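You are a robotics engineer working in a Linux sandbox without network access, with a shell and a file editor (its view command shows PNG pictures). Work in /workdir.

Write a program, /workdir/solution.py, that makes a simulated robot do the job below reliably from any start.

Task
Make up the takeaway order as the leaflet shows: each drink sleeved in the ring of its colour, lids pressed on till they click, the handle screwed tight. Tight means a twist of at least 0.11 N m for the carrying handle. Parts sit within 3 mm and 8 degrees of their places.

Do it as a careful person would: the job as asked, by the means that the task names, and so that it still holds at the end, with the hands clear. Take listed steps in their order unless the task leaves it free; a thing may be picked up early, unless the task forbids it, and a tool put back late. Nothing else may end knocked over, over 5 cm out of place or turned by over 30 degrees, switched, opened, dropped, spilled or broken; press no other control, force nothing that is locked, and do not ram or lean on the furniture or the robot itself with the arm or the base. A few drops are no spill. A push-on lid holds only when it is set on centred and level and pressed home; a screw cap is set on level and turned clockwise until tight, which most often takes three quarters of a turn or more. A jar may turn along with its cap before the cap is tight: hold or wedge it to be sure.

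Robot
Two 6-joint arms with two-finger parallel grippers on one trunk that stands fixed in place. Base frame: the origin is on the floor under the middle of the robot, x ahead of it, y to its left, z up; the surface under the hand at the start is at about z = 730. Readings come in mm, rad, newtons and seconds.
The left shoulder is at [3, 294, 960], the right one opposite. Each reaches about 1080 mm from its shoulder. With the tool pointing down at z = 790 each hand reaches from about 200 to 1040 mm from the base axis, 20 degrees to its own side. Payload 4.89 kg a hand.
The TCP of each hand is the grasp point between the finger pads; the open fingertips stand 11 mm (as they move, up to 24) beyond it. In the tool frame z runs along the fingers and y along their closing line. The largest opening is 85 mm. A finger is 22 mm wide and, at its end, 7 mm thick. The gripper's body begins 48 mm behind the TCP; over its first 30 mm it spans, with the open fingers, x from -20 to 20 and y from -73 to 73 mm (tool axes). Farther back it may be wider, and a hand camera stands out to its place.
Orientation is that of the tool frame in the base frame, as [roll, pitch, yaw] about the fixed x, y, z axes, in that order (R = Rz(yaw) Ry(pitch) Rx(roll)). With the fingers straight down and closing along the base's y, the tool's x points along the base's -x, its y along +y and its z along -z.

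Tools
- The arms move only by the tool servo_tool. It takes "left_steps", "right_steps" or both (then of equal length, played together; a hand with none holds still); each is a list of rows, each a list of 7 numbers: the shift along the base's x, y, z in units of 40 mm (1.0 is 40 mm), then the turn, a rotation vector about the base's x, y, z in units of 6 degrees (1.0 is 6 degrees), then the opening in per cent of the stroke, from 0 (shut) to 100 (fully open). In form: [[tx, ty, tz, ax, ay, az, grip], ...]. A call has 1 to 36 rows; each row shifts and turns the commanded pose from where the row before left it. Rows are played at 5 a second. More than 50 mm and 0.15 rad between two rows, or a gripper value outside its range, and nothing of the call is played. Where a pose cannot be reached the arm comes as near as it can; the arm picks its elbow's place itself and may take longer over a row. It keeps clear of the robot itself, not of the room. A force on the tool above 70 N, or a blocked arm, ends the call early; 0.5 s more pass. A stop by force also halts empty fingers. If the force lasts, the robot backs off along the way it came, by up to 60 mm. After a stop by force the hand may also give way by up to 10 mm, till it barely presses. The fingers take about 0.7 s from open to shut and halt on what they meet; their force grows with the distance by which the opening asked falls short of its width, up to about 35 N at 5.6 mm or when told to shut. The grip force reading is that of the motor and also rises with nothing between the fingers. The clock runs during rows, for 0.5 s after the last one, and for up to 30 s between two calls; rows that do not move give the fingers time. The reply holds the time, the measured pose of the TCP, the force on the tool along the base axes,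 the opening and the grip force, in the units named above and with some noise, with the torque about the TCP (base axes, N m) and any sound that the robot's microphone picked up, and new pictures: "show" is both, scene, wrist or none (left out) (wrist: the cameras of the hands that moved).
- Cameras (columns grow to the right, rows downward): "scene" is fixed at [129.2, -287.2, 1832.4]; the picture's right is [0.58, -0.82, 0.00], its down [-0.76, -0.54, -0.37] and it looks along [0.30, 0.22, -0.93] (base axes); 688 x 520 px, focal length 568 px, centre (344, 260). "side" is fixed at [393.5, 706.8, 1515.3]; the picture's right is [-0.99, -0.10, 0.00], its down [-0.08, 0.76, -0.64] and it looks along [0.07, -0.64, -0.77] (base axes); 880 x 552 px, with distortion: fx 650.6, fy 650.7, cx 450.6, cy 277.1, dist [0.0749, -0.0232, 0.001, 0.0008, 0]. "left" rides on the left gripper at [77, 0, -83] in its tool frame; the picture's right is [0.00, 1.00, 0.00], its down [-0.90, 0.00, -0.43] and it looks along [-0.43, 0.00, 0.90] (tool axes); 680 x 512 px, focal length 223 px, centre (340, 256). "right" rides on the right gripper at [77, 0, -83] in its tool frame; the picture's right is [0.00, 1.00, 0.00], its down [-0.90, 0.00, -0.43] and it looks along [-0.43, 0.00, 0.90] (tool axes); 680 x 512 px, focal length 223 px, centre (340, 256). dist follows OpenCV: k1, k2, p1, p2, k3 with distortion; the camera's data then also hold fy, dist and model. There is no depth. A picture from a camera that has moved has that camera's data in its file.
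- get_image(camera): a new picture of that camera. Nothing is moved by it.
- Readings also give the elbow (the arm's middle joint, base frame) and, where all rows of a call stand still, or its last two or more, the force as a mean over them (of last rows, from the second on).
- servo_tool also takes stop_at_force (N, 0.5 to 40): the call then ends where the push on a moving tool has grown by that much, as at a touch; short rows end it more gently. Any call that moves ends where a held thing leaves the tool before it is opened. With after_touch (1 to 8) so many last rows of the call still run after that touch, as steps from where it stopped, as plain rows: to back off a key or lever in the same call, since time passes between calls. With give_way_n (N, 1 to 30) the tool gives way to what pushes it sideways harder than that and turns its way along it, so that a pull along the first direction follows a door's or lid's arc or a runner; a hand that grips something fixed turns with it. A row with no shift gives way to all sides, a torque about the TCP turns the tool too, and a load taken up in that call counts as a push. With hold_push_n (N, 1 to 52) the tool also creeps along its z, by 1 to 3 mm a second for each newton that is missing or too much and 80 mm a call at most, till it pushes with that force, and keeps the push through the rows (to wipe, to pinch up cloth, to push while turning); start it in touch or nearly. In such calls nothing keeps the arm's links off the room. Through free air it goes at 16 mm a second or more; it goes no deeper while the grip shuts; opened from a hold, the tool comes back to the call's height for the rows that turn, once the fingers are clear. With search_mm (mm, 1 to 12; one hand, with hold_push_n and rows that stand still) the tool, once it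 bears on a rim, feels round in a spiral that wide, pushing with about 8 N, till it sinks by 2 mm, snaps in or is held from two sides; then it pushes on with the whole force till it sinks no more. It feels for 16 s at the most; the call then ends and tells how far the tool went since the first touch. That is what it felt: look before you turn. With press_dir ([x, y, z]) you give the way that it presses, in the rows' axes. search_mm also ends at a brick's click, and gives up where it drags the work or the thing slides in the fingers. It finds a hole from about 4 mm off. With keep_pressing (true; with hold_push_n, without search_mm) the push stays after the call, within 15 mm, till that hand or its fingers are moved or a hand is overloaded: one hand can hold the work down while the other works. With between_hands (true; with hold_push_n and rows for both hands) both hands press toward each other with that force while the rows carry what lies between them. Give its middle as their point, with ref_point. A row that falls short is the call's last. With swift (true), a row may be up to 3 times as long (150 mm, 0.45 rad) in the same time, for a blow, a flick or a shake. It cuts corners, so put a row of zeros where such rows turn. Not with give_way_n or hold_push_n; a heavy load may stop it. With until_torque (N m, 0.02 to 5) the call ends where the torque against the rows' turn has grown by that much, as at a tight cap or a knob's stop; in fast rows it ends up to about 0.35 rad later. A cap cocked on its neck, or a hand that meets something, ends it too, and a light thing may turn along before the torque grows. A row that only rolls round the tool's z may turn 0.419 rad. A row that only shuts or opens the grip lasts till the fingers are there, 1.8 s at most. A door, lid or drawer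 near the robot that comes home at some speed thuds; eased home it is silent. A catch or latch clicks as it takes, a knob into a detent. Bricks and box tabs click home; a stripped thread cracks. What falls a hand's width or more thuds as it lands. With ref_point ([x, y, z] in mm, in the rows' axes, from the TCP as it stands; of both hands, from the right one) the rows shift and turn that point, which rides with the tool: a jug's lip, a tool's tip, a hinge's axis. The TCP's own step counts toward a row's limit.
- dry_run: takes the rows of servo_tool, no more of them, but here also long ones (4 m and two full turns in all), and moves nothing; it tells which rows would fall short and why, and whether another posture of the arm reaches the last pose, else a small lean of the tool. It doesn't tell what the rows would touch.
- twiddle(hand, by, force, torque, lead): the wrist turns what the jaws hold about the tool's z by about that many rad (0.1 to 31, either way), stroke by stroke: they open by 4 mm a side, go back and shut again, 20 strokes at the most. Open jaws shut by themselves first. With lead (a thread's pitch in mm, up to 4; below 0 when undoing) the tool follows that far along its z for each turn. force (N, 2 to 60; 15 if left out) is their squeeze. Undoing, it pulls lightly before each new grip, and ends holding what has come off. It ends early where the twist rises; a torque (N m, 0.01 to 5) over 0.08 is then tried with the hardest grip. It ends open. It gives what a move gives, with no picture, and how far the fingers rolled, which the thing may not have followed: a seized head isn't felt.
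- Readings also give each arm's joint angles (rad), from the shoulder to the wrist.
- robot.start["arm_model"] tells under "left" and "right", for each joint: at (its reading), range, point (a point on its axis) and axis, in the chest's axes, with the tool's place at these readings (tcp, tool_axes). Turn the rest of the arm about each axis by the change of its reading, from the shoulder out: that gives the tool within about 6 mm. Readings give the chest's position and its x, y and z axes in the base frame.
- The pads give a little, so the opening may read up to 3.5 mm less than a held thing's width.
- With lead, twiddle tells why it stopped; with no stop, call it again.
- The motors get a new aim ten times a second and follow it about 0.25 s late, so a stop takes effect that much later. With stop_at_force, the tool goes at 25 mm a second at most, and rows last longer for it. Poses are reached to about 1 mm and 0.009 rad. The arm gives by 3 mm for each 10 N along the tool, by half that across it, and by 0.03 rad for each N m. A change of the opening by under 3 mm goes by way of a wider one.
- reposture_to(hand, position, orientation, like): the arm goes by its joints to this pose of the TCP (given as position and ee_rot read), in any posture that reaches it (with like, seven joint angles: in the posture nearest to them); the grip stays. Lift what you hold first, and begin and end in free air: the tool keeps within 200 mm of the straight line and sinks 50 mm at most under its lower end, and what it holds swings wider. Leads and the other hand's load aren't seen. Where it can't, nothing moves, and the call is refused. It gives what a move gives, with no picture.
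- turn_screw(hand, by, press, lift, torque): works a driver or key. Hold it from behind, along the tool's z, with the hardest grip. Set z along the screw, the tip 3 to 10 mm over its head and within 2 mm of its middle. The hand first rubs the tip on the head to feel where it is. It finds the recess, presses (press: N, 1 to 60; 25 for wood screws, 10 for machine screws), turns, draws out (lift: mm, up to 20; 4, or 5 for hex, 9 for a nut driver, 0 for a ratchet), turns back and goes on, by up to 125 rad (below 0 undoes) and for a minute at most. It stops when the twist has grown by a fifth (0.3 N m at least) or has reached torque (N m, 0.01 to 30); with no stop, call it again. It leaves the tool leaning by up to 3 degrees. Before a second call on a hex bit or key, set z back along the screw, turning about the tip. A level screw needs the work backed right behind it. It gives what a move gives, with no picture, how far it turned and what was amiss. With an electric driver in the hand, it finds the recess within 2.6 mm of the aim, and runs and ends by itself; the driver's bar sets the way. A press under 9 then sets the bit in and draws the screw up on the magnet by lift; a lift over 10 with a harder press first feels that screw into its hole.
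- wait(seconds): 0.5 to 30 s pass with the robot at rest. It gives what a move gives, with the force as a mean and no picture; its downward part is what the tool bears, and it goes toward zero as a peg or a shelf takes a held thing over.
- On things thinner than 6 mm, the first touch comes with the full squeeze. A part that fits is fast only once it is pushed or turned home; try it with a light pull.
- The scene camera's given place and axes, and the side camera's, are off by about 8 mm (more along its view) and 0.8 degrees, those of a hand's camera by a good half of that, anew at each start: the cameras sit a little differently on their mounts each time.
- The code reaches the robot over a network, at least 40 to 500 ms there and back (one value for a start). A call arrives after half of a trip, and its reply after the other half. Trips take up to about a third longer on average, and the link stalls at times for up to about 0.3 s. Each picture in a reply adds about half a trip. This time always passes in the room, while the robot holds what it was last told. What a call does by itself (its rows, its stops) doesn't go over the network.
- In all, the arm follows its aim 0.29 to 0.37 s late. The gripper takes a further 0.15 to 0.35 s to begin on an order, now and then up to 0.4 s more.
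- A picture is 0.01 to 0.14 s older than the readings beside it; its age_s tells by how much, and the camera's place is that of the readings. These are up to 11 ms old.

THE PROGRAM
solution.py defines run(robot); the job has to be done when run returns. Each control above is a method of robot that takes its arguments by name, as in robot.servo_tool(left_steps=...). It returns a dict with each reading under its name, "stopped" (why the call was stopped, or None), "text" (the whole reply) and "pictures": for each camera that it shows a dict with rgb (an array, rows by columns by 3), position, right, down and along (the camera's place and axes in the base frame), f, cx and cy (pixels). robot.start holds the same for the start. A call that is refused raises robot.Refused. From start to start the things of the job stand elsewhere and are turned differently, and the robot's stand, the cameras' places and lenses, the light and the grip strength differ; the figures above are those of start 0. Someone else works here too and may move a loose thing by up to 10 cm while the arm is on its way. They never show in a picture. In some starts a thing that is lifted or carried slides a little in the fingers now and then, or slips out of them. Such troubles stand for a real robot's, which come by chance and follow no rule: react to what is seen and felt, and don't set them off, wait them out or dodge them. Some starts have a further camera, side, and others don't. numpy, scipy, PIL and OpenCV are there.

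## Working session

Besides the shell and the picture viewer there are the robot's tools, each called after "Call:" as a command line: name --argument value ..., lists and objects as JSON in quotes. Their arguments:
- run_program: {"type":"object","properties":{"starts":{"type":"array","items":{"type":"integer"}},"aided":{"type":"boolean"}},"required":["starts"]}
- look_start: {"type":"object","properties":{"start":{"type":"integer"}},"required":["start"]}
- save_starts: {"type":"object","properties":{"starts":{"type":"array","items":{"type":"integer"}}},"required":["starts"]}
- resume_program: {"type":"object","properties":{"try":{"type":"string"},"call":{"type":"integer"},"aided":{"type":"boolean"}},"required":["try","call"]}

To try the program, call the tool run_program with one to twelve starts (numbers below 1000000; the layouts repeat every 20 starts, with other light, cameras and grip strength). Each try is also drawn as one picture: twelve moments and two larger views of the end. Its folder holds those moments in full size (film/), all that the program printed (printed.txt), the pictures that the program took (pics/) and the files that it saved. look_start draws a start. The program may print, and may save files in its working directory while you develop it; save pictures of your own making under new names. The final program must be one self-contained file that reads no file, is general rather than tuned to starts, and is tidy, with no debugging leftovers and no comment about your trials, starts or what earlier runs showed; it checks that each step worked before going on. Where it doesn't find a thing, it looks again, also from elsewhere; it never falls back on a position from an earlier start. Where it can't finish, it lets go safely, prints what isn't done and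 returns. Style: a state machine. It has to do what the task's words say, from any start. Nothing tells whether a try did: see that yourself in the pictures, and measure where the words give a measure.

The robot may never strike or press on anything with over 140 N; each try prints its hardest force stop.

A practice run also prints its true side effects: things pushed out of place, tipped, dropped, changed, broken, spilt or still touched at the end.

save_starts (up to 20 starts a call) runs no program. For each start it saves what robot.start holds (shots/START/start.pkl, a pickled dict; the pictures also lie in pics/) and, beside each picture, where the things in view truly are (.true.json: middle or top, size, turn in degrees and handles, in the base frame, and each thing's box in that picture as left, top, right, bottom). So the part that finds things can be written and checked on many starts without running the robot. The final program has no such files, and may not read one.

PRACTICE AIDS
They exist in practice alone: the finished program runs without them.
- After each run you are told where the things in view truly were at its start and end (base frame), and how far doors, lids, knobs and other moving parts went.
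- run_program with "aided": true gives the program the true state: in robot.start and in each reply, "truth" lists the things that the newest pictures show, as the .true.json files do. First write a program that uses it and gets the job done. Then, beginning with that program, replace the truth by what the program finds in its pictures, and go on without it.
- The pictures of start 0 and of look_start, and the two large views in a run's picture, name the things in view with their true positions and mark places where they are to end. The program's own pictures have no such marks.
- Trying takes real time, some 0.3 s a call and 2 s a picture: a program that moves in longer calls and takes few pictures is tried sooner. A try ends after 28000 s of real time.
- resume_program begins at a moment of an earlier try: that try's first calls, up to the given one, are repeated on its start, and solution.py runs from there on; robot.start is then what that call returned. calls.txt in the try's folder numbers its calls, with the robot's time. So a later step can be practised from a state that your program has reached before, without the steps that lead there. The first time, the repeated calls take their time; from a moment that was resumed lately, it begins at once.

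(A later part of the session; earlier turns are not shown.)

```bash
cd /workdir && cat src/10_model.py src/20_vision.py
```

```text
"""Make up the takeaway order in the leaflet's order: biscuits, cream pots, handle, sleeves, cups, lids.

Lengths are in mm, angles in degrees and forces in N.  Things are found by fitting their outlines to the edges in the
hand cameras' pictures; the cameras are first calibrated on the carrier.  The class Job is the state machine.
"""
import itertools
import math
from typing import NamedTuple, Optional

import cv2
import numpy as np
from scipy import ndimage
from scipy.optimize import least_squares, linear_sum_assignment
from scipy.spatial.transform import Rotation

# ---------------------------------------------------------------------------------------------------------------------
# Shapes
# ---------------------------------------------------------------------------------------------------------------------

TABLE = 730.0
AREA = (230.0, 1130.0, -750.0, 750.0)
UP = np.array([0.0, 0.0, 1.0])

# Round things are stacks of cone frustums (lower radius, lower z, upper radius, upper z) ...
FRUSTUMS = {
    "pot": [(13.0, 0.0, 15.8, 23.0), (18.0, 23.7, 18.0, 24.1)],
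    "handle": [(16.5, 0.5, 16.5, 15.0), (6.5, 15.0, 6.5, 110.0), (17.0, 110.0, 17.0, 127.5)],
    "sleeve": [(25.1, 0.0, 29.0, 34.0)],
    "cup": [(21.2, 0.5, 26.1, 41.3), (26.1, 41.3, 29.5, 65.7)],
    "lid": [(31.6, 0.0, 31.5, 6.3), (26.6, 6.8, 25.3, 16.0)],
}
# ... whose ends show further circles (radius, z, +1 if brighter inside, -1 if darker and 0 if either).
MARKS = {"pot": [(14.4, 24.0, -1), (12.9, 24.0, 1)], "sleeve": [(26.5, 34.0, -1), (22.6, 0.0, 0)],
         "cup": [(27.8, 65.5, -1)]}
BISCUIT = (8.0, 25.0, 52.0)
BISCUIT_BANDS = (4.8, 47.2)
RACK_FLOOR = 5.0
LEAFLET = (420.0, 148.0, 258.0)  # width, lean, height
LEAFLET_PLAN = (-50.5, -152.5, 11.0, 71.0)  # left, right, bottom and top of its dark picture from above

PLATE = (299.7, 199.7, 6.0)
RINGS = {"green": (52.0, -48.0), "blue": (-52.0, -48.0), "orange": (52.0, 48.0), "red": (-52.0, 48.0)}
HUES = {"green": 130.0, "blue": 215.0, "orange": 28.0, "red": 0.0}
RING_OUTER, RING_INNER, RING_LEDGE, RING_TOP = 32.1, 28.3, 15.0, 25.0
WELLS = [(122.0, -32.0), (122.0, 32.0), (-122.0, -32.0), (-122.0, 32.0)]
WELL_TOP = 15.0
SLOTS = [(0.0, 70.0), (0.0, -70.0)]
SLOT_TOP = 21.0
STUD_SEAT, STUD_TOP = 12.0, 24.0
PLACE_TOLERANCE, TILT_TOLERANCE = 3.0, 8.0

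CAMERA_PLACE = np.array([77.0, 0.0, -84.0])
CAMERA_AXES = np.array([[0.0, 1.0, 0.0], [-0.9033, 0.0, -0.429], [-0.429, 0.0, 0.9033]]).T


def turn(axis, degrees):
    return Rotation.from_euler(axis, degrees, degrees=True).as_matrix()


def wrap(degrees, period=360.0):
    return (degrees + period / 2) % period - period / 2


def bearing(vector):
    return math.degrees(math.atan2(vector[1], vector[0]))


def flat_distance(a, b):
    return math.hypot(a[0] - b[0], a[1] - b[1])


def fingertip(opening):
    """How far the fingertips stand beyond the TCP; they swing on links as the gripper shuts."""
    return math.sqrt(57.15 ** 2 - (opening / 2 - 6.0) ** 2) - 33.0


def gripper_boxes(opening):
    """The gripper as boxes (x0, x1, y0, y1, z0, z1) in the tool frame; the first eight are the fingers."""
    half, tip = opening / 2, fingertip(opening)
    finger = [(-11, 11, half, half + 7, tip - 38, tip), (-9, 9, half + 7, half + 14, tip - 40, tip - 6),
              (-19, 19, half - 2, half + 34, tip - 58, tip - 40), (-20, 20, 0.5 * half + 4, 73, -85, -48)]
    mirrored = [(x0, x1, -y1, -y0, z0, z1) for x0, x1, y0, y1, z0, z1 in finger]
    body = [(-20, 20, -40, 40, -85, -48), (-40, 40, -40, 40, -240, -82), (-56, -20, -18, 18, -120, -72)]
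    camera = [(20, 98, -18, 18, -120, -79)]
    return np.array(finger + mirrored + body + camera, float)


def circle(radius, z, sign=0, centre=(0.0, 0.0)):
    """Outline rows (point, tangent, contrast sign) of a level circle."""
    angle = np.linspace(0, 2 * np.pi, int(24 + 1.5 * radius), endpoint=False)
    c, s, one = np.cos(angle), np.sin(angle), np.ones_like(angle)
    return np.c_[centre[0] + radius * c, centre[1] + radius * s, z * one, -s, c, 0 * one, sign * one]


def line(a, b, sign=0, spacing=3.0):
    """Outline rows of a straight edge."""
    a, along = np.array(a, float), np.subtract(b, a).astype(float)
    length = np.linalg.norm(along)
    count = int(length / spacing)
    points = a + np.outer((np.arange(count) + 0.5) / max(count, 1), along)
    return np.c_[points, np.tile([*along / length, sign], (count, 1))]


def behind(points, eye, discs, least_gap=0.1):
    """Which points the level discs (x, y, z, radius) hide from the eye."""
    if len(discs) == 0:
        return np.zeros(len(points), bool)
    ascent = eye[2] - points[:, 2:3] + 1e-9
    share = (discs[:, 2] - points[:, 2:3]) / ascent
    dx = points[:, 0:1] + share * (eye[0] - points[:, 0:1]) - discs[:, 0]
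    dy = points[:, 1:2] + share * (eye[1] - points[:, 1:2]) - discs[:, 1]
    return ((share * abs(ascent) > least_gap) & (share < 1) & (dx * dx + dy * dy < discs[:, 3] ** 2)).any(axis=1)


def slices(frustums):
    """Level discs that fill a stack of frustums."""
    return np.array([(0.0, 0.0, z0 + t * (z1 - z0), r0 + t * (r1 - r0)) for r0, z0, r1, z1 in frustums
                     for t in np.linspace(0, 1, 2 + int((z1 - z0) / 10))]).reshape(-1, 4)


def round_outline(kind, eye):
    rows = [circle(radius, z, sign) for radius, z, sign in MARKS.get(kind, []) if (eye[2] > z) == (z > 0)]
    stack = FRUSTUMS[kind]
    for index, (r0, z0, r1, z1) in enumerate(stack):
        horizon = r0 + (r1 - r0) * (eye[2] - z0) / (z1 - z0)
        foot, top = circle(r0, z0), circle(r1, z1)
        piece = [foot[(eye[2] < z0) | (foot[:, :2] @ eye[:2] > horizon * r0)],
                 top[(eye[2] > z1) | (top[:, :2] @ eye[:2] > horizon * r1)]]
        if math.hypot(*eye[:2]) > abs(horizon):
            for side in (-1, 1):
                angle = math.atan2(eye[1], eye[0]) + side * math.acos(horizon / math.hypot(*eye[:2]))
                c, s = math.cos(angle), math.sin(angle)
                piece.append(line((r0 * c, r0 * s, z0), (r1 * c, r1 * s, z1)))
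        piece, rest = np.vstack(piece), slices(stack[:index] + stack[index + 1:])
        rows.append(piece[~behind(piece[:, :3] - math.copysign(0.2, eye[2]) * UP, eye, rest)])
    rows = np.vstack(rows)
    if kind == "handle":  # It has no crisp edges inside its silhouette.
        rows = rows[~behind(rows[:, :3], eye, slices(stack) - [0, 0, 0, 0.3], -np.inf)]
    return rows


def biscuit_outline(eye):
    """The silhouette and the visible short edges, which get more points as they alone tell much when seen edge-on."""
    half = np.array(BISCUIT) / 2
    middle, axes, rows = half[2] * UP, np.diag(half), []
    for k, si, sj in itertools.product(range(3), (-1, 1), (-1, 1)):
        i, j = (k + 1) % 3, (k + 2) % 3
        faces = int(si * (eye - middle)[i] > half[i]) + int(sj * (eye - middle)[j] > half[j])
        if faces == 1 or (faces == 2 and k == 0):
            corner = middle + si * axes[i] + sj * axes[j]
            rows.append(line(corner - 0.85 * axes[k], corner + 0.85 * axes[k], spacing=1.5 if k else 0.6))
    return np.vstack(rows)


def carrier_outline(eye):
    rows = []
    for quarter in range(4):
        out, along = turn("z", 90 * quarter).T[:2]
        reach, span = PLATE[quarter % 2] / 2, PLATE[1 - quarter % 2] / 2 - 25
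        middle = out * reach + UP * (0.0 if eye @ out > reach else PLATE[2])
        rows.append(line(middle - along * span, middle + along * span, -1, 4.0))
    for centre in RINGS.values():
        rows += [circle(RING_OUTER, RING_TOP, 1, centre), circle(RING_INNER, RING_TOP, -1, centre)]
    return np.vstack(rows)


def leaflet_outline():
    half, (left, right, bottom, top) = LEAFLET[0] / 2, LEAFLET_PLAN
    rim = [(half, 150.0), (half, 1.0), (-half, 1.0), (-half, 150.0)]
    plan = [(left, top), (left, bottom), (right, bottom), (right, top), (left, top)]
    paths = [[(z * LEAFLET[1] / LEAFLET[2], y, z) for y, z in path] for path in (rim, plan)]
    return np.vstack([line(a, b, spacing=6.0) for path in paths for a, b in zip(path, path[1:])])


class Thing:
    """A thing of a known kind; its frame has the origin in the middle of its foot."""

    def __init__(self, kind, place, axes=np.eye(3)):
        self.kind = kind
        self.place = np.array(place, float)
        self.axes = np.array(axes, float)
        self.colour = None
        self.support = 0.0

    @property
    def yaw(self):
        return bearing(self.axes[:, 0])

    @property
    def tilt(self):
        return math.degrees(math.acos(np.clip(self.axes[2, 2], -1.0, 1.0)))

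    @property
    def height(self):
        return BISCUIT[2] if self.kind == "biscuit" else FRUSTUMS[self.kind][-1][3]

    @property
    def radius(self):
        return 14.0 if self.kind == "biscuit" else max(max(f[0], f[2]) for f in FRUSTUMS[self.kind])

    @property
    def middle(self):
        return self.to_base(self.height / 2 * UP)

    @property
    def surface(self):
        """Points all over the thing."""
        if self.kind == "biscuit":
            shares = itertools.product((-0.5, 0.5), np.linspace(-0.5, 0.5, 5), np.linspace(0.0, 1.0, 7))
            return self.to_base(np.array(list(shares)) * BISCUIT)
        return self.to_base(np.vstack([circle(r, z)[::2, :3] for _, _, z, r in slices(FRUSTUMS[self.kind])]))

    @property
    def bottom(self):
        return self.surface[:, 2].min()

    def to_base(self, points):
        return np.asarray(points, float) @ self.axes.T + self.place

    def to_own(self, points):
        return (np.asarray(points, float) - self.place) @ self.axes

    def at(self, place, axes=None):
        """The same thing in another pose."""
        other = Thing(self.kind, place, self.axes if axes is None else axes)
        other.colour = self.colour
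        return other

    def into(self, frame):
        """The same thing, given in the frame of something that has a place and axes."""
        return self.at((self.place - frame.place) @ frame.axes, frame.axes.T @ self.axes)

    def out_of(self, frame):
        """The reverse of into."""
        return self.at(frame.place + frame.axes @ self.place, frame.axes @ self.axes)

    def outline(self, eye):
        """Points, tangents and contrast signs of the edges that show from the eye, in the thing's own frame."""
        eye = self.to_own(eye)
        if self.kind == "biscuit":
            rows = biscuit_outline(eye)
            if self.tilt < TILT_TOLERANCE:  # Its foot is hidden in its rack or its slot.
                rows = rows[self.to_base(rows[:, :3])[:, 2] > TABLE + SLOT_TOP + 4.0]
            elif abs(eye[0]) > 0.5 * np.linalg.norm(eye):
                face = math.copysign(BISCUIT[0] / 2, eye[0])
                rows = np.vstack([rows] + [line((face, -11, z), (face, 11, z), spacing=1.0) for z in BISCUIT_BANDS])
        elif self.kind == "carrier":
            rows = carrier_outline(eye)
        elif self.kind == "leaflet":
            rows = leaflet_outline()
        else:
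            rows = round_outline(self.kind, eye)
        if self.tilt > 30.0:  # Points that fall together, as on a rim seen edge-on, count only once.
            rays = rows[:, :3] - eye
            rays *= np.linalg.norm(eye) / np.linalg.norm(rays, axis=1, keepdims=True)
            rows = rows[np.unique(np.rint(rays / 2.5), axis=0, return_index=True)[1]]
        return rows[:, :3], rows[:, 3:6], rows[:, 6]

    def discs(self):
        """Level discs in the base frame that stand for the thing where it hides others or is in the way."""
        discs = slices(FRUSTUMS.get(self.kind, [(12.0, 0.0, 12.0, BISCUIT[2])]))
        bulge = np.outer(discs[:, 3], UP) * math.sin(math.radians(self.tilt))
        return np.c_[self.to_base(discs[:, :3]) + bulge, discs[:, 3] + 1.0]


# ---------------------------------------------------------------------------------------------------------------------
# Seeing
# ---------------------------------------------------------------------------------------------------------------------

FAINT_EDGE = 0.02
CALIBRATED_SUPPORT = 0.8
# The level circles (radius, z) by which round things are looked for.
TELLTALES = {"pot": [(17.5, 24.0)], "handle": [(17.0, 8.0), (17.0, 124.0)], "sleeve": [(27.5, 34.0)],
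             "cup": [(28.8, 65.6)], "lid": [(31.5, 6.5)]}
# The twists (shift, turn) by which a pose may change.
ANY_WAY = np.eye(6)
FLAT = ANY_WAY[[0, 1]]
FLAT_AND_YAW = ANY_WAY[[0, 1, 5]]


def sample(image, pixels):
    pixels = np.ascontiguousarray(pixels, np.float32)
    if pixels.ndim == 2:
        return sample(image, pixels[None])[0]
    return cv2.remap(image, pixels, None, cv2.INTER_LINEAR)


def gradients(image):
    return cv2.Sobel(image, cv2.CV_32F, 1, 0, scale=0.125), cv2.Sobel(image, cv2.CV_32F, 0, 1, scale=0.125)


class View:
    """A hand camera's picture.  The mount is the camera's error (shift and turn), shared by all its views."""

    def __init__(self, picture, mount, opening):
        self.rgb = np.ascontiguousarray(picture["rgb"], np.uint8)
        self.mount = mount
        self.focal = float(picture["f"])
        self.centre = np.array([picture["cx"], picture["cy"]], float) - 0.5
        self.given_place = np.array(picture["position"], float)
        self.given_axes = np.array([picture["right"], picture["down"], picture["along"]], float).T
        self.tones = cv2.GaussianBlur(self.rgb.astype(np.float32) + 0.6 * float(self.rgb.mean()), (0, 0), 0.6)
        self.clear = np.zeros(self.rgb.shape[:2], np.uint8)
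        self.clear[3:-3, 3:-3] = 1
        for box in gripper_boxes(opening)[:9]:
            corners = np.array(list(itertools.product(*(box.reshape(3, 2) + [-1.0, 1.0]))))
            eye, axes = self.mounted(CAMERA_PLACE, CAMERA_AXES, mount)
            cv2.fillConvexPoly(self.clear, cv2.convexHull(self.pixels((corners - eye) @ axes).astype(np.int32)), 0)

    @staticmethod
    def mounted(place, axes, mount):
        return place + axes @ mount[:3], axes @ cv2.Rodrigues(np.radians(mount[3:]))[0]

    @property
    def eye(self):
        return self.given_place + self.given_axes @ self.mount[:3]

    def pixels(self, local):
        return np.clip(local[..., :2] / np.maximum(local[..., 2:], 1e-3) * self.focal + self.centre, -9999, 9999)

    def project(self, points, mount=None):
        eye, axes = self.mounted(self.given_place, self.given_axes, self.mount if mount is None else mount)
        return self.pixels((points - eye) @ axes)

    def sees(self, points):
        return sample(self.clear, self.project(points)) > 0

    def colours(self, points):
        """Hue (degrees), saturation and value where the points show."""
        rgb = sample(self.rgb, self.project(points))
        hsv = cv2.cvtColor(rgb.reshape(-1, 1, 3).astype(np.float32) / 255, cv2.COLOR_RGB2HSV)
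        return np.moveaxis(hsv.reshape(rgb.shape), -1, 0)


class Probe:
    """The edge strength that one view shows across each visible point of a thing's outline."""

    STEP = 0.5

    def __init__(self, view, thing, span, screens):
        own, tangents, signs = thing.outline(view.eye)
        points = thing.to_base(own)
        keep = view.sees(points) & ~behind(points, view.eye, screens)
        self.view, self.own, self.share = view, own[keep], keep.mean()
        if self.share < 0.15:
            return
        points, signs = points[keep], signs[keep, None]
        self.pixels = view.project(points)
        along = view.project(points + 0.1 * tangents[keep] @ thing.axes.T) - self.pixels
        along /= np.linalg.norm(along, axis=1, keepdims=True) + 1e-9
        self.normals = along[:, ::-1] * [1, -1]
        depth = np.median((points - view.eye) @ view.given_axes[:, 2])
        count = int((3.0 + 1.5 * span * view.focal / depth) / self.STEP)
        self.offsets = np.arange(-count, count + 1) * self.STEP
        spots = self.pixels[:, None] + self.offsets[:, None] * self.normals[:, None]
        across, lengthwise = (sample(view.tones, spots + 0.6 * d[:, None]) - sample(view.tones, spots - 0.6 * d[:, None])
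                              for d in (self.normals, along))
        energy = (across ** 2).sum(axis=2) - 2.0 * (lengthwise ** 2).sum(axis=2)
        self.strength = np.sqrt(np.maximum(energy, 0.0)) * (signs * across.sum(axis=2) >= 0)
        self.strength *= sample(view.clear, spots) / sample(view.tones, spots).mean(axis=(1, 2))[:, None]

    def travel(self, thing, mount=None):
        """How far, in pixels along the normals, the outline moves if the thing takes another pose."""
        return ((self.view.project(thing.to_base(self.own), mount) - self.pixels) * self.normals).sum(axis=1)

    def slopes(self, thing, twists):
        """The travel for a unit of each twist, in columns."""
        return np.array([self.travel(nudged(thing, 0.1 * twist)) / 0.1 for twist in twists]).T

    def votes(self, travels):
        """The edge evidence for each column of travels."""
        nearby = cv2.dilate(self.strength, np.ones((1, 7), np.uint8))
        evidence = cv2.GaussianBlur(self.strength ** 2 / (nearby + 3 * FAINT_EDGE) ** 2, (5, 1), 0)
        index = np.clip(np.rint((travels - self.offsets[0]) / self.STEP).astype(int), 0, len(self.offsets) - 1)
        return np.take_along_axis(evidence, index, axis=1).sum(axis=0)

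    def edges(self):
        """For each point, the offset of the nearest clear edge and a weight, which is 0 where there is none."""
        before, here, after = self.strength[:, :-2], self.strength[:, 1:-1], self.strength[:, 2:]
        peak = (here >= before) & (here > after) & (here > FAINT_EDGE)
        offsets = self.offsets[1:-1] + self.STEP * 0.5 * (after - before) / np.maximum(2 * here - before - after, 1e-9)
        offsets = np.where(peak, offsets, 9.0)
        weights = peak * here / (here + 3 * FAINT_EDGE)
        best = np.argmax(weights * np.exp(-offsets ** 2 / 4.0), axis=1)[:, None]
        return np.take_along_axis(offsets, best, 1)[:, 0], np.take_along_axis(weights, best, 1)[:, 0]


def probes_of(thing, views, span=0.0, screens=()):
    probes = [Probe(view, thing, span, screens) for view in views]
    return [probe for probe in probes if probe.share >= 0.15]


def screens_of(things):
    return np.vstack([np.zeros((0, 4))] + [thing.discs() for thing in things])


def nearest(views, place, count):
    """The views that look at a place from nearest."""
    return sorted(views, key=lambda view: flat_distance(view.eye + 190 * view.given_axes[:, 2], place))[:count]


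def nudged(thing, twist):
    """The thing shifted by twist[:3] and turned by twist[3:], both in the base's axes."""
    return thing.at(thing.place + twist[:3], cv2.Rodrigues(np.radians(twist[3:]))[0] @ thing.axes)


def sweep(thing, views, twists, span, count, screens=()):
    """Of a grid of shifts along the twists, the one with most edge evidence; its support is the mean evidence."""
    probes = probes_of(thing, views, span, screens)
    shifts = np.array(list(itertools.product(np.linspace(-span, span, count), repeat=len(twists))))
    votes = sum(probe.votes(probe.slopes(thing, twists) @ shifts.T) for probe in probes)
    if not np.any(votes):
        return thing.at(thing.place)
    thing = nudged(thing, shifts[np.argmax(votes)] @ twists)
    thing.support = votes.max() / sum(len(probe.own) for probe in probes)
    return thing


def fit(thing, views, span=0.0, freedom=None, others=()):
    """The pose within about span of the given one that best explains the views' edges.

    The rows of freedom are the twists by which the pose may change; the first two are searched.  The result's support
    is the share of its visible outline that lies on edges.
    """
    if freedom is None:
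        freedom = FLAT if thing.kind in FRUSTUMS else FLAT_AND_YAW
    screens = screens_of(others)
    if span:
        thing = sweep(thing, views, freedom[:2], span, 2 * min(15, int(span / 0.4)) + 1, screens)
        if span > 6:
            return fit(thing, views, span / 4, freedom, others)
    for tolerance in (1.5, 1.0, 0.7, 0.5, None):
        probes = probes_of(thing, views, screens=screens)
        if not probes:
            return thing.at(thing.place)
        offsets, weights = np.hstack([probe.edges() for probe in probes])
        if tolerance is None:
            thing.support = float(np.mean((np.abs(offsets) < 1.0) * np.minimum(1.0, 2 * weights)))
            return thing
        jacobian = np.vstack([probe.slopes(thing, freedom) for probe in probes])
        weighted = jacobian.T * weights / (1 + (offsets / tolerance) ** 2)
        step = np.linalg.solve(weighted @ jacobian + 0.05 * np.eye(len(freedom)), weighted @ offsets)
        thing = nudged(thing, step @ freedom)


def best_of(fits):
    return max(fits, key=lambda thing: thing.support)


def plainest(fits, handicaps):
    """Of fits with more and more freedom, the best one; the freer ones must win by their handicaps."""
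    return fits[np.argmax([fitted.support - handicap for fitted, handicap in zip(fits, handicaps)])]


def level_grid(area, z, pitch):
    x, y = np.meshgrid(np.arange(area[0], area[1], pitch), np.arange(area[2], area[3], pitch))
    return np.dstack([x, y, np.full_like(x, z)])


def overlay(views, grid, measure):
    """The mean of measure(view) over the views that see each point of the grid; near views count for more."""
    total, weight = 0.0, 0.02
    for view in views:
        share = view.sees(grid) * np.minimum(1.0, (400.0 / np.linalg.norm(grid - view.eye, axis=-1)) ** 4)
        total, weight = total + measure(view) * share, weight + share
    return (total / weight).astype(np.float32)


def summits(score, grid, count, least):
    """The grid points of the highest local maxima."""
    rows, columns = np.nonzero((score >= cv2.dilate(score, np.ones((15, 15), np.uint8))) & (score > least))
    best = np.argsort(-score[rows, columns])[:count]
    return grid[rows[best], columns[best]]


def ring_kernel(radius, width):
    """A ring that sums to 1, and the direction of each of its cells."""
    size = int(radius + 3 * width)
    y, x = np.mgrid[-size:size + 1, -size:size + 1]
    ring = np.exp(-0.5 * ((np.hypot(x, y) - radius) / width) ** 2)
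    return ring / ring.sum(), np.arctan2(y, x)


def likeness(view, points, hue, spread):
    """How strongly the points show a hue."""
    hues, saturation, _ = view.colours(points)
    return np.exp(-0.5 * (wrap(hues - hue) / spread) ** 2) * np.clip(3 * saturation - 0.6, 0, 1)


def ring_colours(view, points):
    return np.array([likeness(view, points, hue, 12.0 if hue < 60 else 30.0) for hue in HUES.values()])


def band_colours(cup, views, others):
    """How strongly the band round a cup shows each of the rings' colours."""
    points = cup.to_base(np.vstack([circle(26.1 + 0.14 * (z - 41.3), z)[:, :3] for z in (45, 49, 53, 57, 61)]))
    outward = (points - cup.place) * [1, 1, 0] / cup.radius
    total = np.full(len(HUES), 1e-6)
    for view in views:
        sight = view.eye - points
        facing = (outward * sight).sum(axis=1) / np.linalg.norm(sight, axis=1)
        shown = (facing > 0.35) & view.sees(points) & ~behind(points, view.eye, screens_of(others))
        total += ring_colours(view, points) @ shown
    return dict(zip(HUES, total / total.sum()))


def find_carrier(views):
    """The carrier, from the pattern of its coloured rings."""
    pitch = 4.0
    grid = level_grid(AREA, TABLE + RING_TOP, pitch)
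    ring = ring_kernel(28 / pitch, 1.2)[0]
    maps = []
    for tint in overlay(views, grid, lambda view: ring_colours(view, grid)):
        maps.append(np.sqrt(np.maximum(cv2.filter2D(tint, -1, ring) - cv2.blur(tint, (5, 5)), 0)))
    best = (-1.0, None)
    for yaw in range(0, 360, 3):
        axes, score = turn("z", yaw), 0
        for tint, centre in zip(maps, RINGS.values()):
            shift = np.c_[np.eye(2), -axes[:2, :2] @ centre / pitch]
            score = score + cv2.warpAffine(tint, shift, tint.shape[::-1])
        if score.max() > best[0]:
            best = (score.max(), Thing("carrier", grid.reshape(-1, 3)[score.argmax()] - RING_TOP * UP, axes))
    return best_of(fit(nudged(best[1], yaw * ANY_WAY[5]), views, 12.0) for yaw in (-3, 0, 3))


def as_seen(carrier, view):
    """The carrier's pose by one view alone, whose camera may sit well off its given place."""
    def along_the_ray(guess):
        ray = (guess.place - view.eye) / np.linalg.norm(guess.place - view.eye)
        tries = [fit(guess.at(guess.place + depth * ray), [view], 14.0) for depth in np.arange(-35.0, 36.0, 7.0)]
        return best_of(fit(fit(rough, [view], 3.0, ANY_WAY), [view], 0.0, ANY_WAY) for rough in tries)

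    seen = along_the_ray(carrier)
    return seen if seen.support >= CALIBRATED_SUPPORT else best_of([seen, along_the_ray(find_carrier([view]))])


def adjust_mount(carrier, views, freedom):
    """Change the mount that the views share so that they agree on the carrier, and return the carrier."""
    mount = views[0].mount
    sighted = [as_seen(carrier, view) for view in views]
    trust = [seen.support ** 2 for seen in sighted]
    for tolerance in (1.0, 1.0, 1.0, 0.7, 0.7, 0.5, 0.4, 0.3, 0.3):
        edges = [(probe, *probe.edges(), share) for view, seen, share in zip(views, sighted, trust)
                 for probe in probes_of(seen, [view])]
        if not edges:
            break

        def misfit(values):
            moved, changed = nudged(carrier, values[:3] @ FLAT_AND_YAW), mount + values[3:] @ freedom
            return np.concatenate([(probe.travel(moved, changed) - offsets) * weights * share
                                   for probe, offsets, weights, share in edges])

        loss = "soft_l1" if tolerance == 1.0 else "cauchy"
        best = least_squares(misfit, np.zeros(3 + len(freedom)), loss=loss, f_scale=tolerance).x
        mount += best[3:] @ freedom
        carrier = nudged(carrier, best[:3] @ FLAT_AND_YAW)
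        sighted, trust = [carrier] * len(views), [1.0] * len(views)
    return fit(carrier, views)


def calibrate(carrier, far, close):
    """Set one camera's mount from far views, which all look one way, and close ones, and return the carrier."""
    far[0].mount[:] = 0.0
    carrier = adjust_mount(carrier, far, ANY_WAY[2:])
    for _ in range(2):
        carrier = adjust_mount(carrier, far + close, ANY_WAY)
    return carrier


def edge_field(views, grid):
    """The direction of the edges that the views agree on in a level plane, as cosine and sine of twice the angle."""
    def field(view):
        gx, gy = gradients(np.log1p(sample(view.tones, view.project(grid))))
        xx, yy, xy = (gx * gx).sum(axis=2), (gy * gy).sum(axis=2), (gx * gy).sum(axis=2)
        return np.array([xx - yy, 2 * xy]) / (cv2.dilate(xx + yy, np.ones((3, 3), np.uint8)) + FAINT_EDGE ** 2)

    return overlay(views, grid, field)


def find_leaflet(views):
    """The leaflet, from the edges of its foot, its sides and its dark picture."""
    pitch = 4.0
    left, right, bottom, top = LEAFLET_PLAN
    levels = (0.0, bottom, (bottom + top) / 2, top, 120.0)
    fields = [[cv2.GaussianBlur(part, (0, 0), 1.0) for part in edge_field(views, level_grid(AREA, TABLE + z, pitch))]
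              for z in levels]
    grid = level_grid(AREA, TABLE, pitch)
    marks = [(0, y, 0.0) for y in np.linspace(-0.45, 0.45, 5) * LEAFLET[0]]
    marks += [(k, side * LEAFLET[0] / 2, 90.0) for k in (2, 3, 4) for side in (-1, 1)]
    marks += [(k, y, 0.0) for k in (1, 3) for y in np.linspace(left, right, 5)[1:-1]]
    marks += [(2, left, 90.0), (2, right, 90.0)]
    guesses = []
    for yaw in np.arange(-45, 45.1, 1.5):
        axes, score = turn("z", yaw), 0
        for k, y, facing in marks:
            double = math.radians(2 * (yaw + facing))
            agreement = np.maximum(fields[k][0] * math.cos(double) + fields[k][1] * math.sin(double), 0)
            shift = np.c_[np.eye(2), -axes[:2, :2] @ (levels[k] * LEAFLET[1] / LEAFLET[2], y) / pitch]
            score = score + cv2.warpAffine(np.sqrt(agreement), shift, agreement.shape[::-1])
        guesses.append((score.max(), Thing("leaflet", grid.reshape(-1, 3)[score.argmax()], axes)))
    guesses.sort(key=lambda guess: -guess[0])
    return best_of(fit(guess, views, 8.0) for _, guess in guesses[:3])


def guesses_for(kind, views, area, count):
    """Poses on the table at which a thing of this kind may stand."""
    pitch = 2.0
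    if kind == "biscuit":
        score = 1.0
        for z in (32.0, 42.0, 52.0):
            grid = level_grid(area, TABLE + z, pitch)
            score = np.minimum(score, overlay(views, grid, lambda view: likeness(view, grid, 5.0, 12.0)))
        spots = summits(cv2.GaussianBlur(score, (0, 0), 2.5), grid, count, 0.1)
        return [[Thing(kind, (x, y, TABLE + z), turn("z", yaw)) for yaw in range(0, 180, 20) for z in (RACK_FLOOR, 0.0)]
                for x, y, _ in spots]
    score = 1.0
    for radius, z in TELLTALES[kind]:
        grid = level_grid(area, TABLE + z, pitch)
        cosine, sine = edge_field(views, grid)
        ring, angle = ring_kernel(radius / pitch, 0.7)
        match = cv2.filter2D(cosine, -1, ring * np.cos(2 * angle)) + cv2.filter2D(sine, -1, ring * np.sin(2 * angle))
        score = score * np.maximum(match, 0) ** (1 / len(TELLTALES[kind]))
    return [[Thing(kind, (x, y, TABLE))] for x, y, _ in summits(score, grid, count, 0.08)]
```

```bash
cd /workdir && cat src/25_fallen.py src/30_arm.py
```

```text
# ---------------------------------------------------------------------------------------------------------------------
# Seeing a part that has fallen, and may lie in any pose
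# ---------------------------------------------------------------------------------------------------------------------

# Colours as against the table's, in logarithms: red to green, blue to green, brightness; then their spread.
TINTS = {
    "biscuit": [(0.40, 0.16, -0.6, 0.12)],
    "pot": [(-0.11, 0.10, 0.3, 0.05)],
    "handle": [(0.10, -0.07, -0.3, 0.04)],
    "sleeve": [(0.12, -0.09, -0.4, 0.05)],
    "cup": [(-0.11, 0.12, -0.4, 0.05), (0.45, 0.15, -0.4, 0.15), (-0.45, -0.03, -0.3, 0.15),
            (-0.40, 0.55, -0.3, 0.12), (0.28, -0.30, -0.1, 0.12)],
    "lid": [(-0.16, 0.24, 0.35, 0.06)],
}
RESTING_TILTS = {"biscuit": (0, 90), "pot": (0, 78, 180), "handle": (0, 90, 180), "sleeve": (0, 83, 180),
                 "cup": (0, 83, 180), "lid": (0, 180)}


def tinted(view, kind):
    """How well each pixel shows the colours of a kind of part."""
    spots = level_grid((400.0, 900.0, -500.0, 500.0), TABLE, 20.0)
    shades = np.log(cv2.GaussianBlur(view.rgb.astype(np.float32), (0, 0), 1.0) + 10.0)
    shades -= np.median(sample(shades, view.project(spots))[view.sees(spots)], axis=0)
    tints = shades @ np.array([[1, -1, 0], [0, -1, 1], [1 / 3] * 3], np.float32).T
    misfits = [((tints - tint[:3]) ** 2 @ [1.0, 1.0, 0.04]) / tint[3] ** 2 for tint in TINTS[kind]]
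    return np.exp(-0.5 * np.min(misfits, axis=0)).astype(np.float32)


def heart(part):
    """The middle of what bears a part's colours; of the handle, that is the knob."""
    return part.to_base((part.height - 9.0) * UP) if part.kind == "handle" else part.middle


def leads_for(kind, views, lost_at):
    """Points in the room at which the views agree on a patch of a kind's colours, the likeliest first."""
    pitch = 4.0
    images = {view: tinted(view, kind) for view in views}
    grids = np.array([level_grid(AREA, TABLE + z, pitch) for z in np.arange(8.0, 130.0, 12.0)])
    score = np.array([overlay(views, grid, lambda view: sample(images[view], view.project(grid))) for grid in grids])
    blur = np.array([0.0, 0.6, 0.6]) * Thing(kind, UP).radius / pitch
    score = ndimage.gaussian_filter(score ** 3, blur) - ndimage.gaussian_filter(score ** 3, 2.5 * blur)
    peaks = (score >= ndimage.maximum_filter(score, (7, 9, 9))) & (score > 0.001)
    nearness = np.exp(-np.linalg.norm((grids[peaks] - lost_at)[:, :2], axis=1) / 200.0)
    return grids[peaks][np.argsort(-score[peaks] * nearness)] - 6.0 * UP


def attitudes(kind, at_rest):
    """Axes spread evenly over the ways in which a part can rest on a plane, or else over all ways."""
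    step = 9.0 if kind == "handle" else 18.0
    for tilt in RESTING_TILTS[kind] if at_rest else np.arange(0.0, max(90.0, *RESTING_TILTS[kind]) + 1.0, step):
        yaws = np.linspace(0.0, 360.0, 1 + int(360.0 / step * math.sin(math.radians(tilt))), endpoint=False)
        spins = range(0, 180, 90 if at_rest and tilt else 30) if kind == "biscuit" else [0]
        for yaw, spin in itertools.product(yaws, spins):
            yield turn("z", yaw) @ turn("y", tilt) @ turn("z", spin)


def right_way_up(biscuit, views):
    """The biscuit with its ends told apart: its print reads upward, and has its tall letters first and last."""
    z, y = np.mgrid[10.0:42.1:0.5, -7.0:7.1:0.5]
    outer = abs(z - BISCUIT[2] / 2) > 8.0
    evidence = 0.02 * biscuit.axes[2, 2]
    for view in views:
        eye = biscuit.to_own(view.eye)
        face = np.dstack([np.full_like(y, BISCUIT[0] / 2), y, z]) * [np.sign(eye[0]), np.sign(eye[0]), 1.0]
        green = sample(view.tones, view.project(biscuit.to_base(face)))[..., 1]
        ink = np.maximum(green - np.median(green), 1e-6)
        lean = np.average(y, weights=ink * ~outer) - np.average(y, weights=ink * outer)
        evidence += lean * math.exp(-lean ** 2) * (250.0 * eye[0] / (eye @ eye)) ** 2
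    if evidence < 0:
        biscuit.place, biscuit.axes = biscuit.to_base(BISCUIT[2] * UP), biscuit.axes @ turn("x", 180.0)
    return biscuit


def fallen_at(kind, lead, ground, views, others):
    """The pose of a part near a lead that best explains the views, by preference one at rest on the ground.

    Its support is marked down if its colours are wrong or little of it shows.
    """
    images, screens = [tinted(view, kind) for view in views], screens_of(others)

    def checked(part):
        spokes = part.surface - heart(part)
        skin = heart(part) + 0.85 * spokes[np.linalg.norm(spokes, axis=1) < 2.2 * part.radius]
        tint = np.mean([sample(image, view.project(skin)) for view, image in zip(views, images)])
        part.support *= math.sqrt(min(1.0, 6 * tint))
        return part

    rated = []
    for at_rest, freedom, handicap in ((True, FLAT_AND_YAW, 0.0), (False, ANY_WAY, 0.08)):
        guesses = []
        for axes in attitudes(kind, at_rest):
            guess = Thing(kind, lead - heart(Thing(kind, np.zeros(3), axes)), axes)
            sunk = ground - guess.bottom
            if at_rest or sunk < 40.0:
                guess.place[2] += sunk if at_rest else max(0.0, sunk + 12.0)
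                guesses.append(checked(sweep(guess, views, freedom[:3], 14.0, 13, screens)))
        for guess in sorted(guesses, key=lambda thing: -thing.support)[:12]:
            part = checked(fit(fit(guess, views, 0.0, freedom, others), views, 2.0, freedom, others))
            probes = [Probe(view, part, 0.0, screens) for view in views]
            part.support *= min(1.0, 2 * np.mean([probe.share for probe in probes]))
            size = sum(len(probe.own) for probe in probes)
            if part.bottom > TABLE - 4.0:
                rated.append(((part.support - handicap - 0.35) * math.sqrt(size), part))
    part = max(rated, key=lambda entry: entry[0])[1]
    return right_way_up(part, views) if kind == "biscuit" else part


# ---------------------------------------------------------------------------------------------------------------------
# Moving
# ---------------------------------------------------------------------------------------------------------------------

STROKE = 85.0
FINGERS_DOWN = np.diag([-1.0, 1.0, -1.0])
ROWS_PER_CALL = 36
BRISK, STEADY, GENTLE = 45.0, 30.0, 12.0  # mm a row


class Trouble(Exception):
    """A step did not go as planned."""


class Pose(NamedTuple):
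    """A pose of the TCP.

    At yaw 0 the camera is on the robot's side of the fingers.  At pitch 0 the fingers point down; with more they point
    away from the camera's side.
    """

    place: np.ndarray
    yaw: float = 0.0
    pitch: float = 0.0

    @property
    def axes(self):
        return turn("z", self.yaw) @ turn("y", -self.pitch) @ FINGERS_DOWN

    def shifted(self, shift):
        return self._replace(place=self.place + shift)

    def at_height(self, z):
        return self.shifted((z - self.place[2]) * UP)


class Arm:
    """One arm with its gripper and its camera."""

    def __init__(self, robot, name):
        self.robot, self.name = robot, name
        self.side = 1 if name == "left" else -1
        self.mount = np.zeros(6)
        self.heard = ""
        self.read(robot.start)
        self.grip = STROKE
        model = robot.start["arm_model"][name]
        joints = np.array(model["point"] + [model["tcp"]], float) + robot.start["chest position"]
        hinges = np.array(model["axis"], float)
        self.root = joints[0]
        self.offset = abs((joints[5] - joints[0]) @ hinges[1])
        self.length = sum(np.linalg.norm(np.cross(joints[k + 1] - joints[k], hinges[1])) for k in (2, 3))
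        self.wrist, self.hand = (abs((joints[7] - joints[5]) @ hinges[k]) for k in (5, 6))

    def read(self, reply):
        self.reply = reply
        self.place = np.array(reply[f"{self.name}_position"], float)
        self.axes = Rotation.from_euler("xyz", reply[f"{self.name}_ee_rot"]).as_matrix()
        self.opening = float(reply[f"{self.name}_grip_width"])
        self.heard += str(reply.get("heard", ""))

    def heading(self, place):
        """The direction in which the arm points with its hand there; also the middle of the wrist's range of yaw."""
        slant = math.asin(min(1.0, self.offset / flat_distance(place, self.root)))
        return bearing(place - self.root) + self.side * math.degrees(slant)

    def wrist_joints(self, pose):
        """The middles of the wrist's three joints in a pose, from the hand's to the forearm's."""
        pointing = pose.axes[:, 2]
        last = pose.place - self.hand * pointing
        across = turn("z", self.heading(last))[:, 1]
        link = np.cross(pointing, across)
        second = last - self.wrist * link / np.linalg.norm(link)
        return np.array([last, second, second + self.side * self.offset * across])

    def spare_reach(self, pose):
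        """How much farther the arm could stretch in a pose."""
        return self.length - np.linalg.norm(self.wrist_joints(pose)[-1] - self.root)

    def within_reach(self, pose):
        """The pose, drawn in if it is too far out."""
        return pose.shifted(min(0.0, self.spare_reach(pose) - 30.0) * turn("z", self.heading(pose.place))[:, 0])

    def can_follow(self, poses):
        try:
            reply = self.robot.dry_run(**{f"{self.name}_steps": self.rows(poses, 3 * BRISK, 24.0)})
        except self.robot.Refused:
            return False
        return "fall short" not in reply["text"]

    @property
    def pose(self):
        heading = self.heading(self.place)
        yaw = heading + wrap(bearing(-self.axes[:, 0]) - heading)
        return Pose(self.place, yaw, -math.degrees(math.asin(self.axes[2, 0])))

    def row(self, shift=(0, 0, 0), swing=(0, 0, 0)):
        return [*(float(v) / 40 for v in shift), *(float(v) / 6 for v in swing), float(100 * self.grip / STROKE)]

    def rows(self, poses, step=BRISK, degrees=8.0):
        """Rows that lead from the measured pose through the poses."""
        start, axes, rows = self.pose, self.axes, []
        for goal in poses:
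            shift, swing = goal.place - start.place, math.hypot(goal.yaw - start.yaw, goal.pitch - start.pitch)
            count = max(1, math.ceil(np.linalg.norm(shift) / step), math.ceil(swing / degrees))
            for share in np.arange(1, count + 1) / count:
                following = Pose(*(a + share * (b - a) for a, b in zip(start, goal))).axes
                rows.append(self.row(shift / count, Rotation.from_matrix(following @ axes.T).as_rotvec(degrees=True)))
                axes = following
            start = goal
        return rows

    def play(self, rows, **options):
        return play({self: rows}, **options)

    def follow(self, poses, step=BRISK, **options):
        stopped = self.play(self.rows(poses, step), **options)
        if stopped:
            raise Trouble(stopped)

    def trim(self, pose, point=np.zeros(3), tolerance=0.4):
        """Correct the arm's own scatter in free air, as it shows at a point of the tool frame."""
        for slack in tolerance + 0.08 * np.arange(8):
            error = pose.place - self.place + (pose.axes - self.axes) @ point
            if math.hypot(*error[:2]) < slack and abs(error[2]) < 1.3:
                return
            self.follow([pose], GENTLE)

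    def sink(self, depth, force=3.0):
        """Go straight down by depth at the most, and tell whether the push grew by force on the way."""
        count = min(ROWS_PER_CALL, math.ceil(depth))
        stopped = self.play([self.row(-depth / count * UP)] * count, stop_at_force=force)
        if stopped and "left the tool" in stopped:
            raise Trouble(stopped)
        return stopped is not None

    def feel_round(self):
        """From a touch on a rim, feel for the opening and sink into it."""
        self.play([self.row()] * 3, hold_push_n=3.0, search_mm=3.0, press_dir=[0.0, 0.0, -1.0])

    def twist(self, centre, degrees, step, torque, **options):
        """Turn about the vertical through a point, and tell whether the torque grew by so much on the way."""
        count = max(1, math.ceil(abs(degrees) / step))
        path = [turn("z", angle) @ (self.place - centre) for angle in np.linspace(0.0, degrees, count + 1)]
        rows = [self.row(shift, degrees / count * UP) for shift in np.diff(path, axis=0)]
        stopped = self.play(rows, until_torque=torque, **options)
        if stopped and "torque" not in stopped:
            raise Trouble(stopped)
        return stopped is not None

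    def torque(self):
        """The steady torque on the tool about the vertical."""
        readings = []
        for _ in range(3):
            self.read(self.robot.wait(seconds=0.5))
            readings.append(self.reply[f"{self.name}_moment"][2])
        return float(np.mean(readings))

        self.grip = float(np.clip(opening, 0.0, STROKE))
        self.play([self.row()] * 2)

    def look(self):
        self.play([self.row()], show="wrist")
        pictures = self.reply.get("pictures") or {}
        if self.name not in pictures:
            pictures = self.robot.get_image(camera=self.name)["pictures"]
        return View(pictures[self.name], self.mount, self.opening)


def play(rows, **options):
    """Play each arm's rows until they end or something stops them, and return the reason for a stop."""
    robot = next(iter(rows)).robot
    count = max(map(len, rows.values()))
    rows = {arm: own + [arm.row()] * (count - len(own)) for arm, own in rows.items()}
    for first in range(0, count, ROWS_PER_CALL):
        steps = {f"{arm.name}_steps": own[first:first + ROWS_PER_CALL] for arm, own in rows.items()}
        try:
            reply = robot.servo_tool(**steps, **options)
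        except robot.Refused as refusal:
            raise Trouble(f"a move was refused: {refusal}") from refusal
        for arm in rows:
            arm.read(reply)
        if "out of reach" in reply["text"]:
            raise Trouble("an arm fell short of its aim")
        if reply["stopped"]:
            return reply["stopped"]
    return None
```

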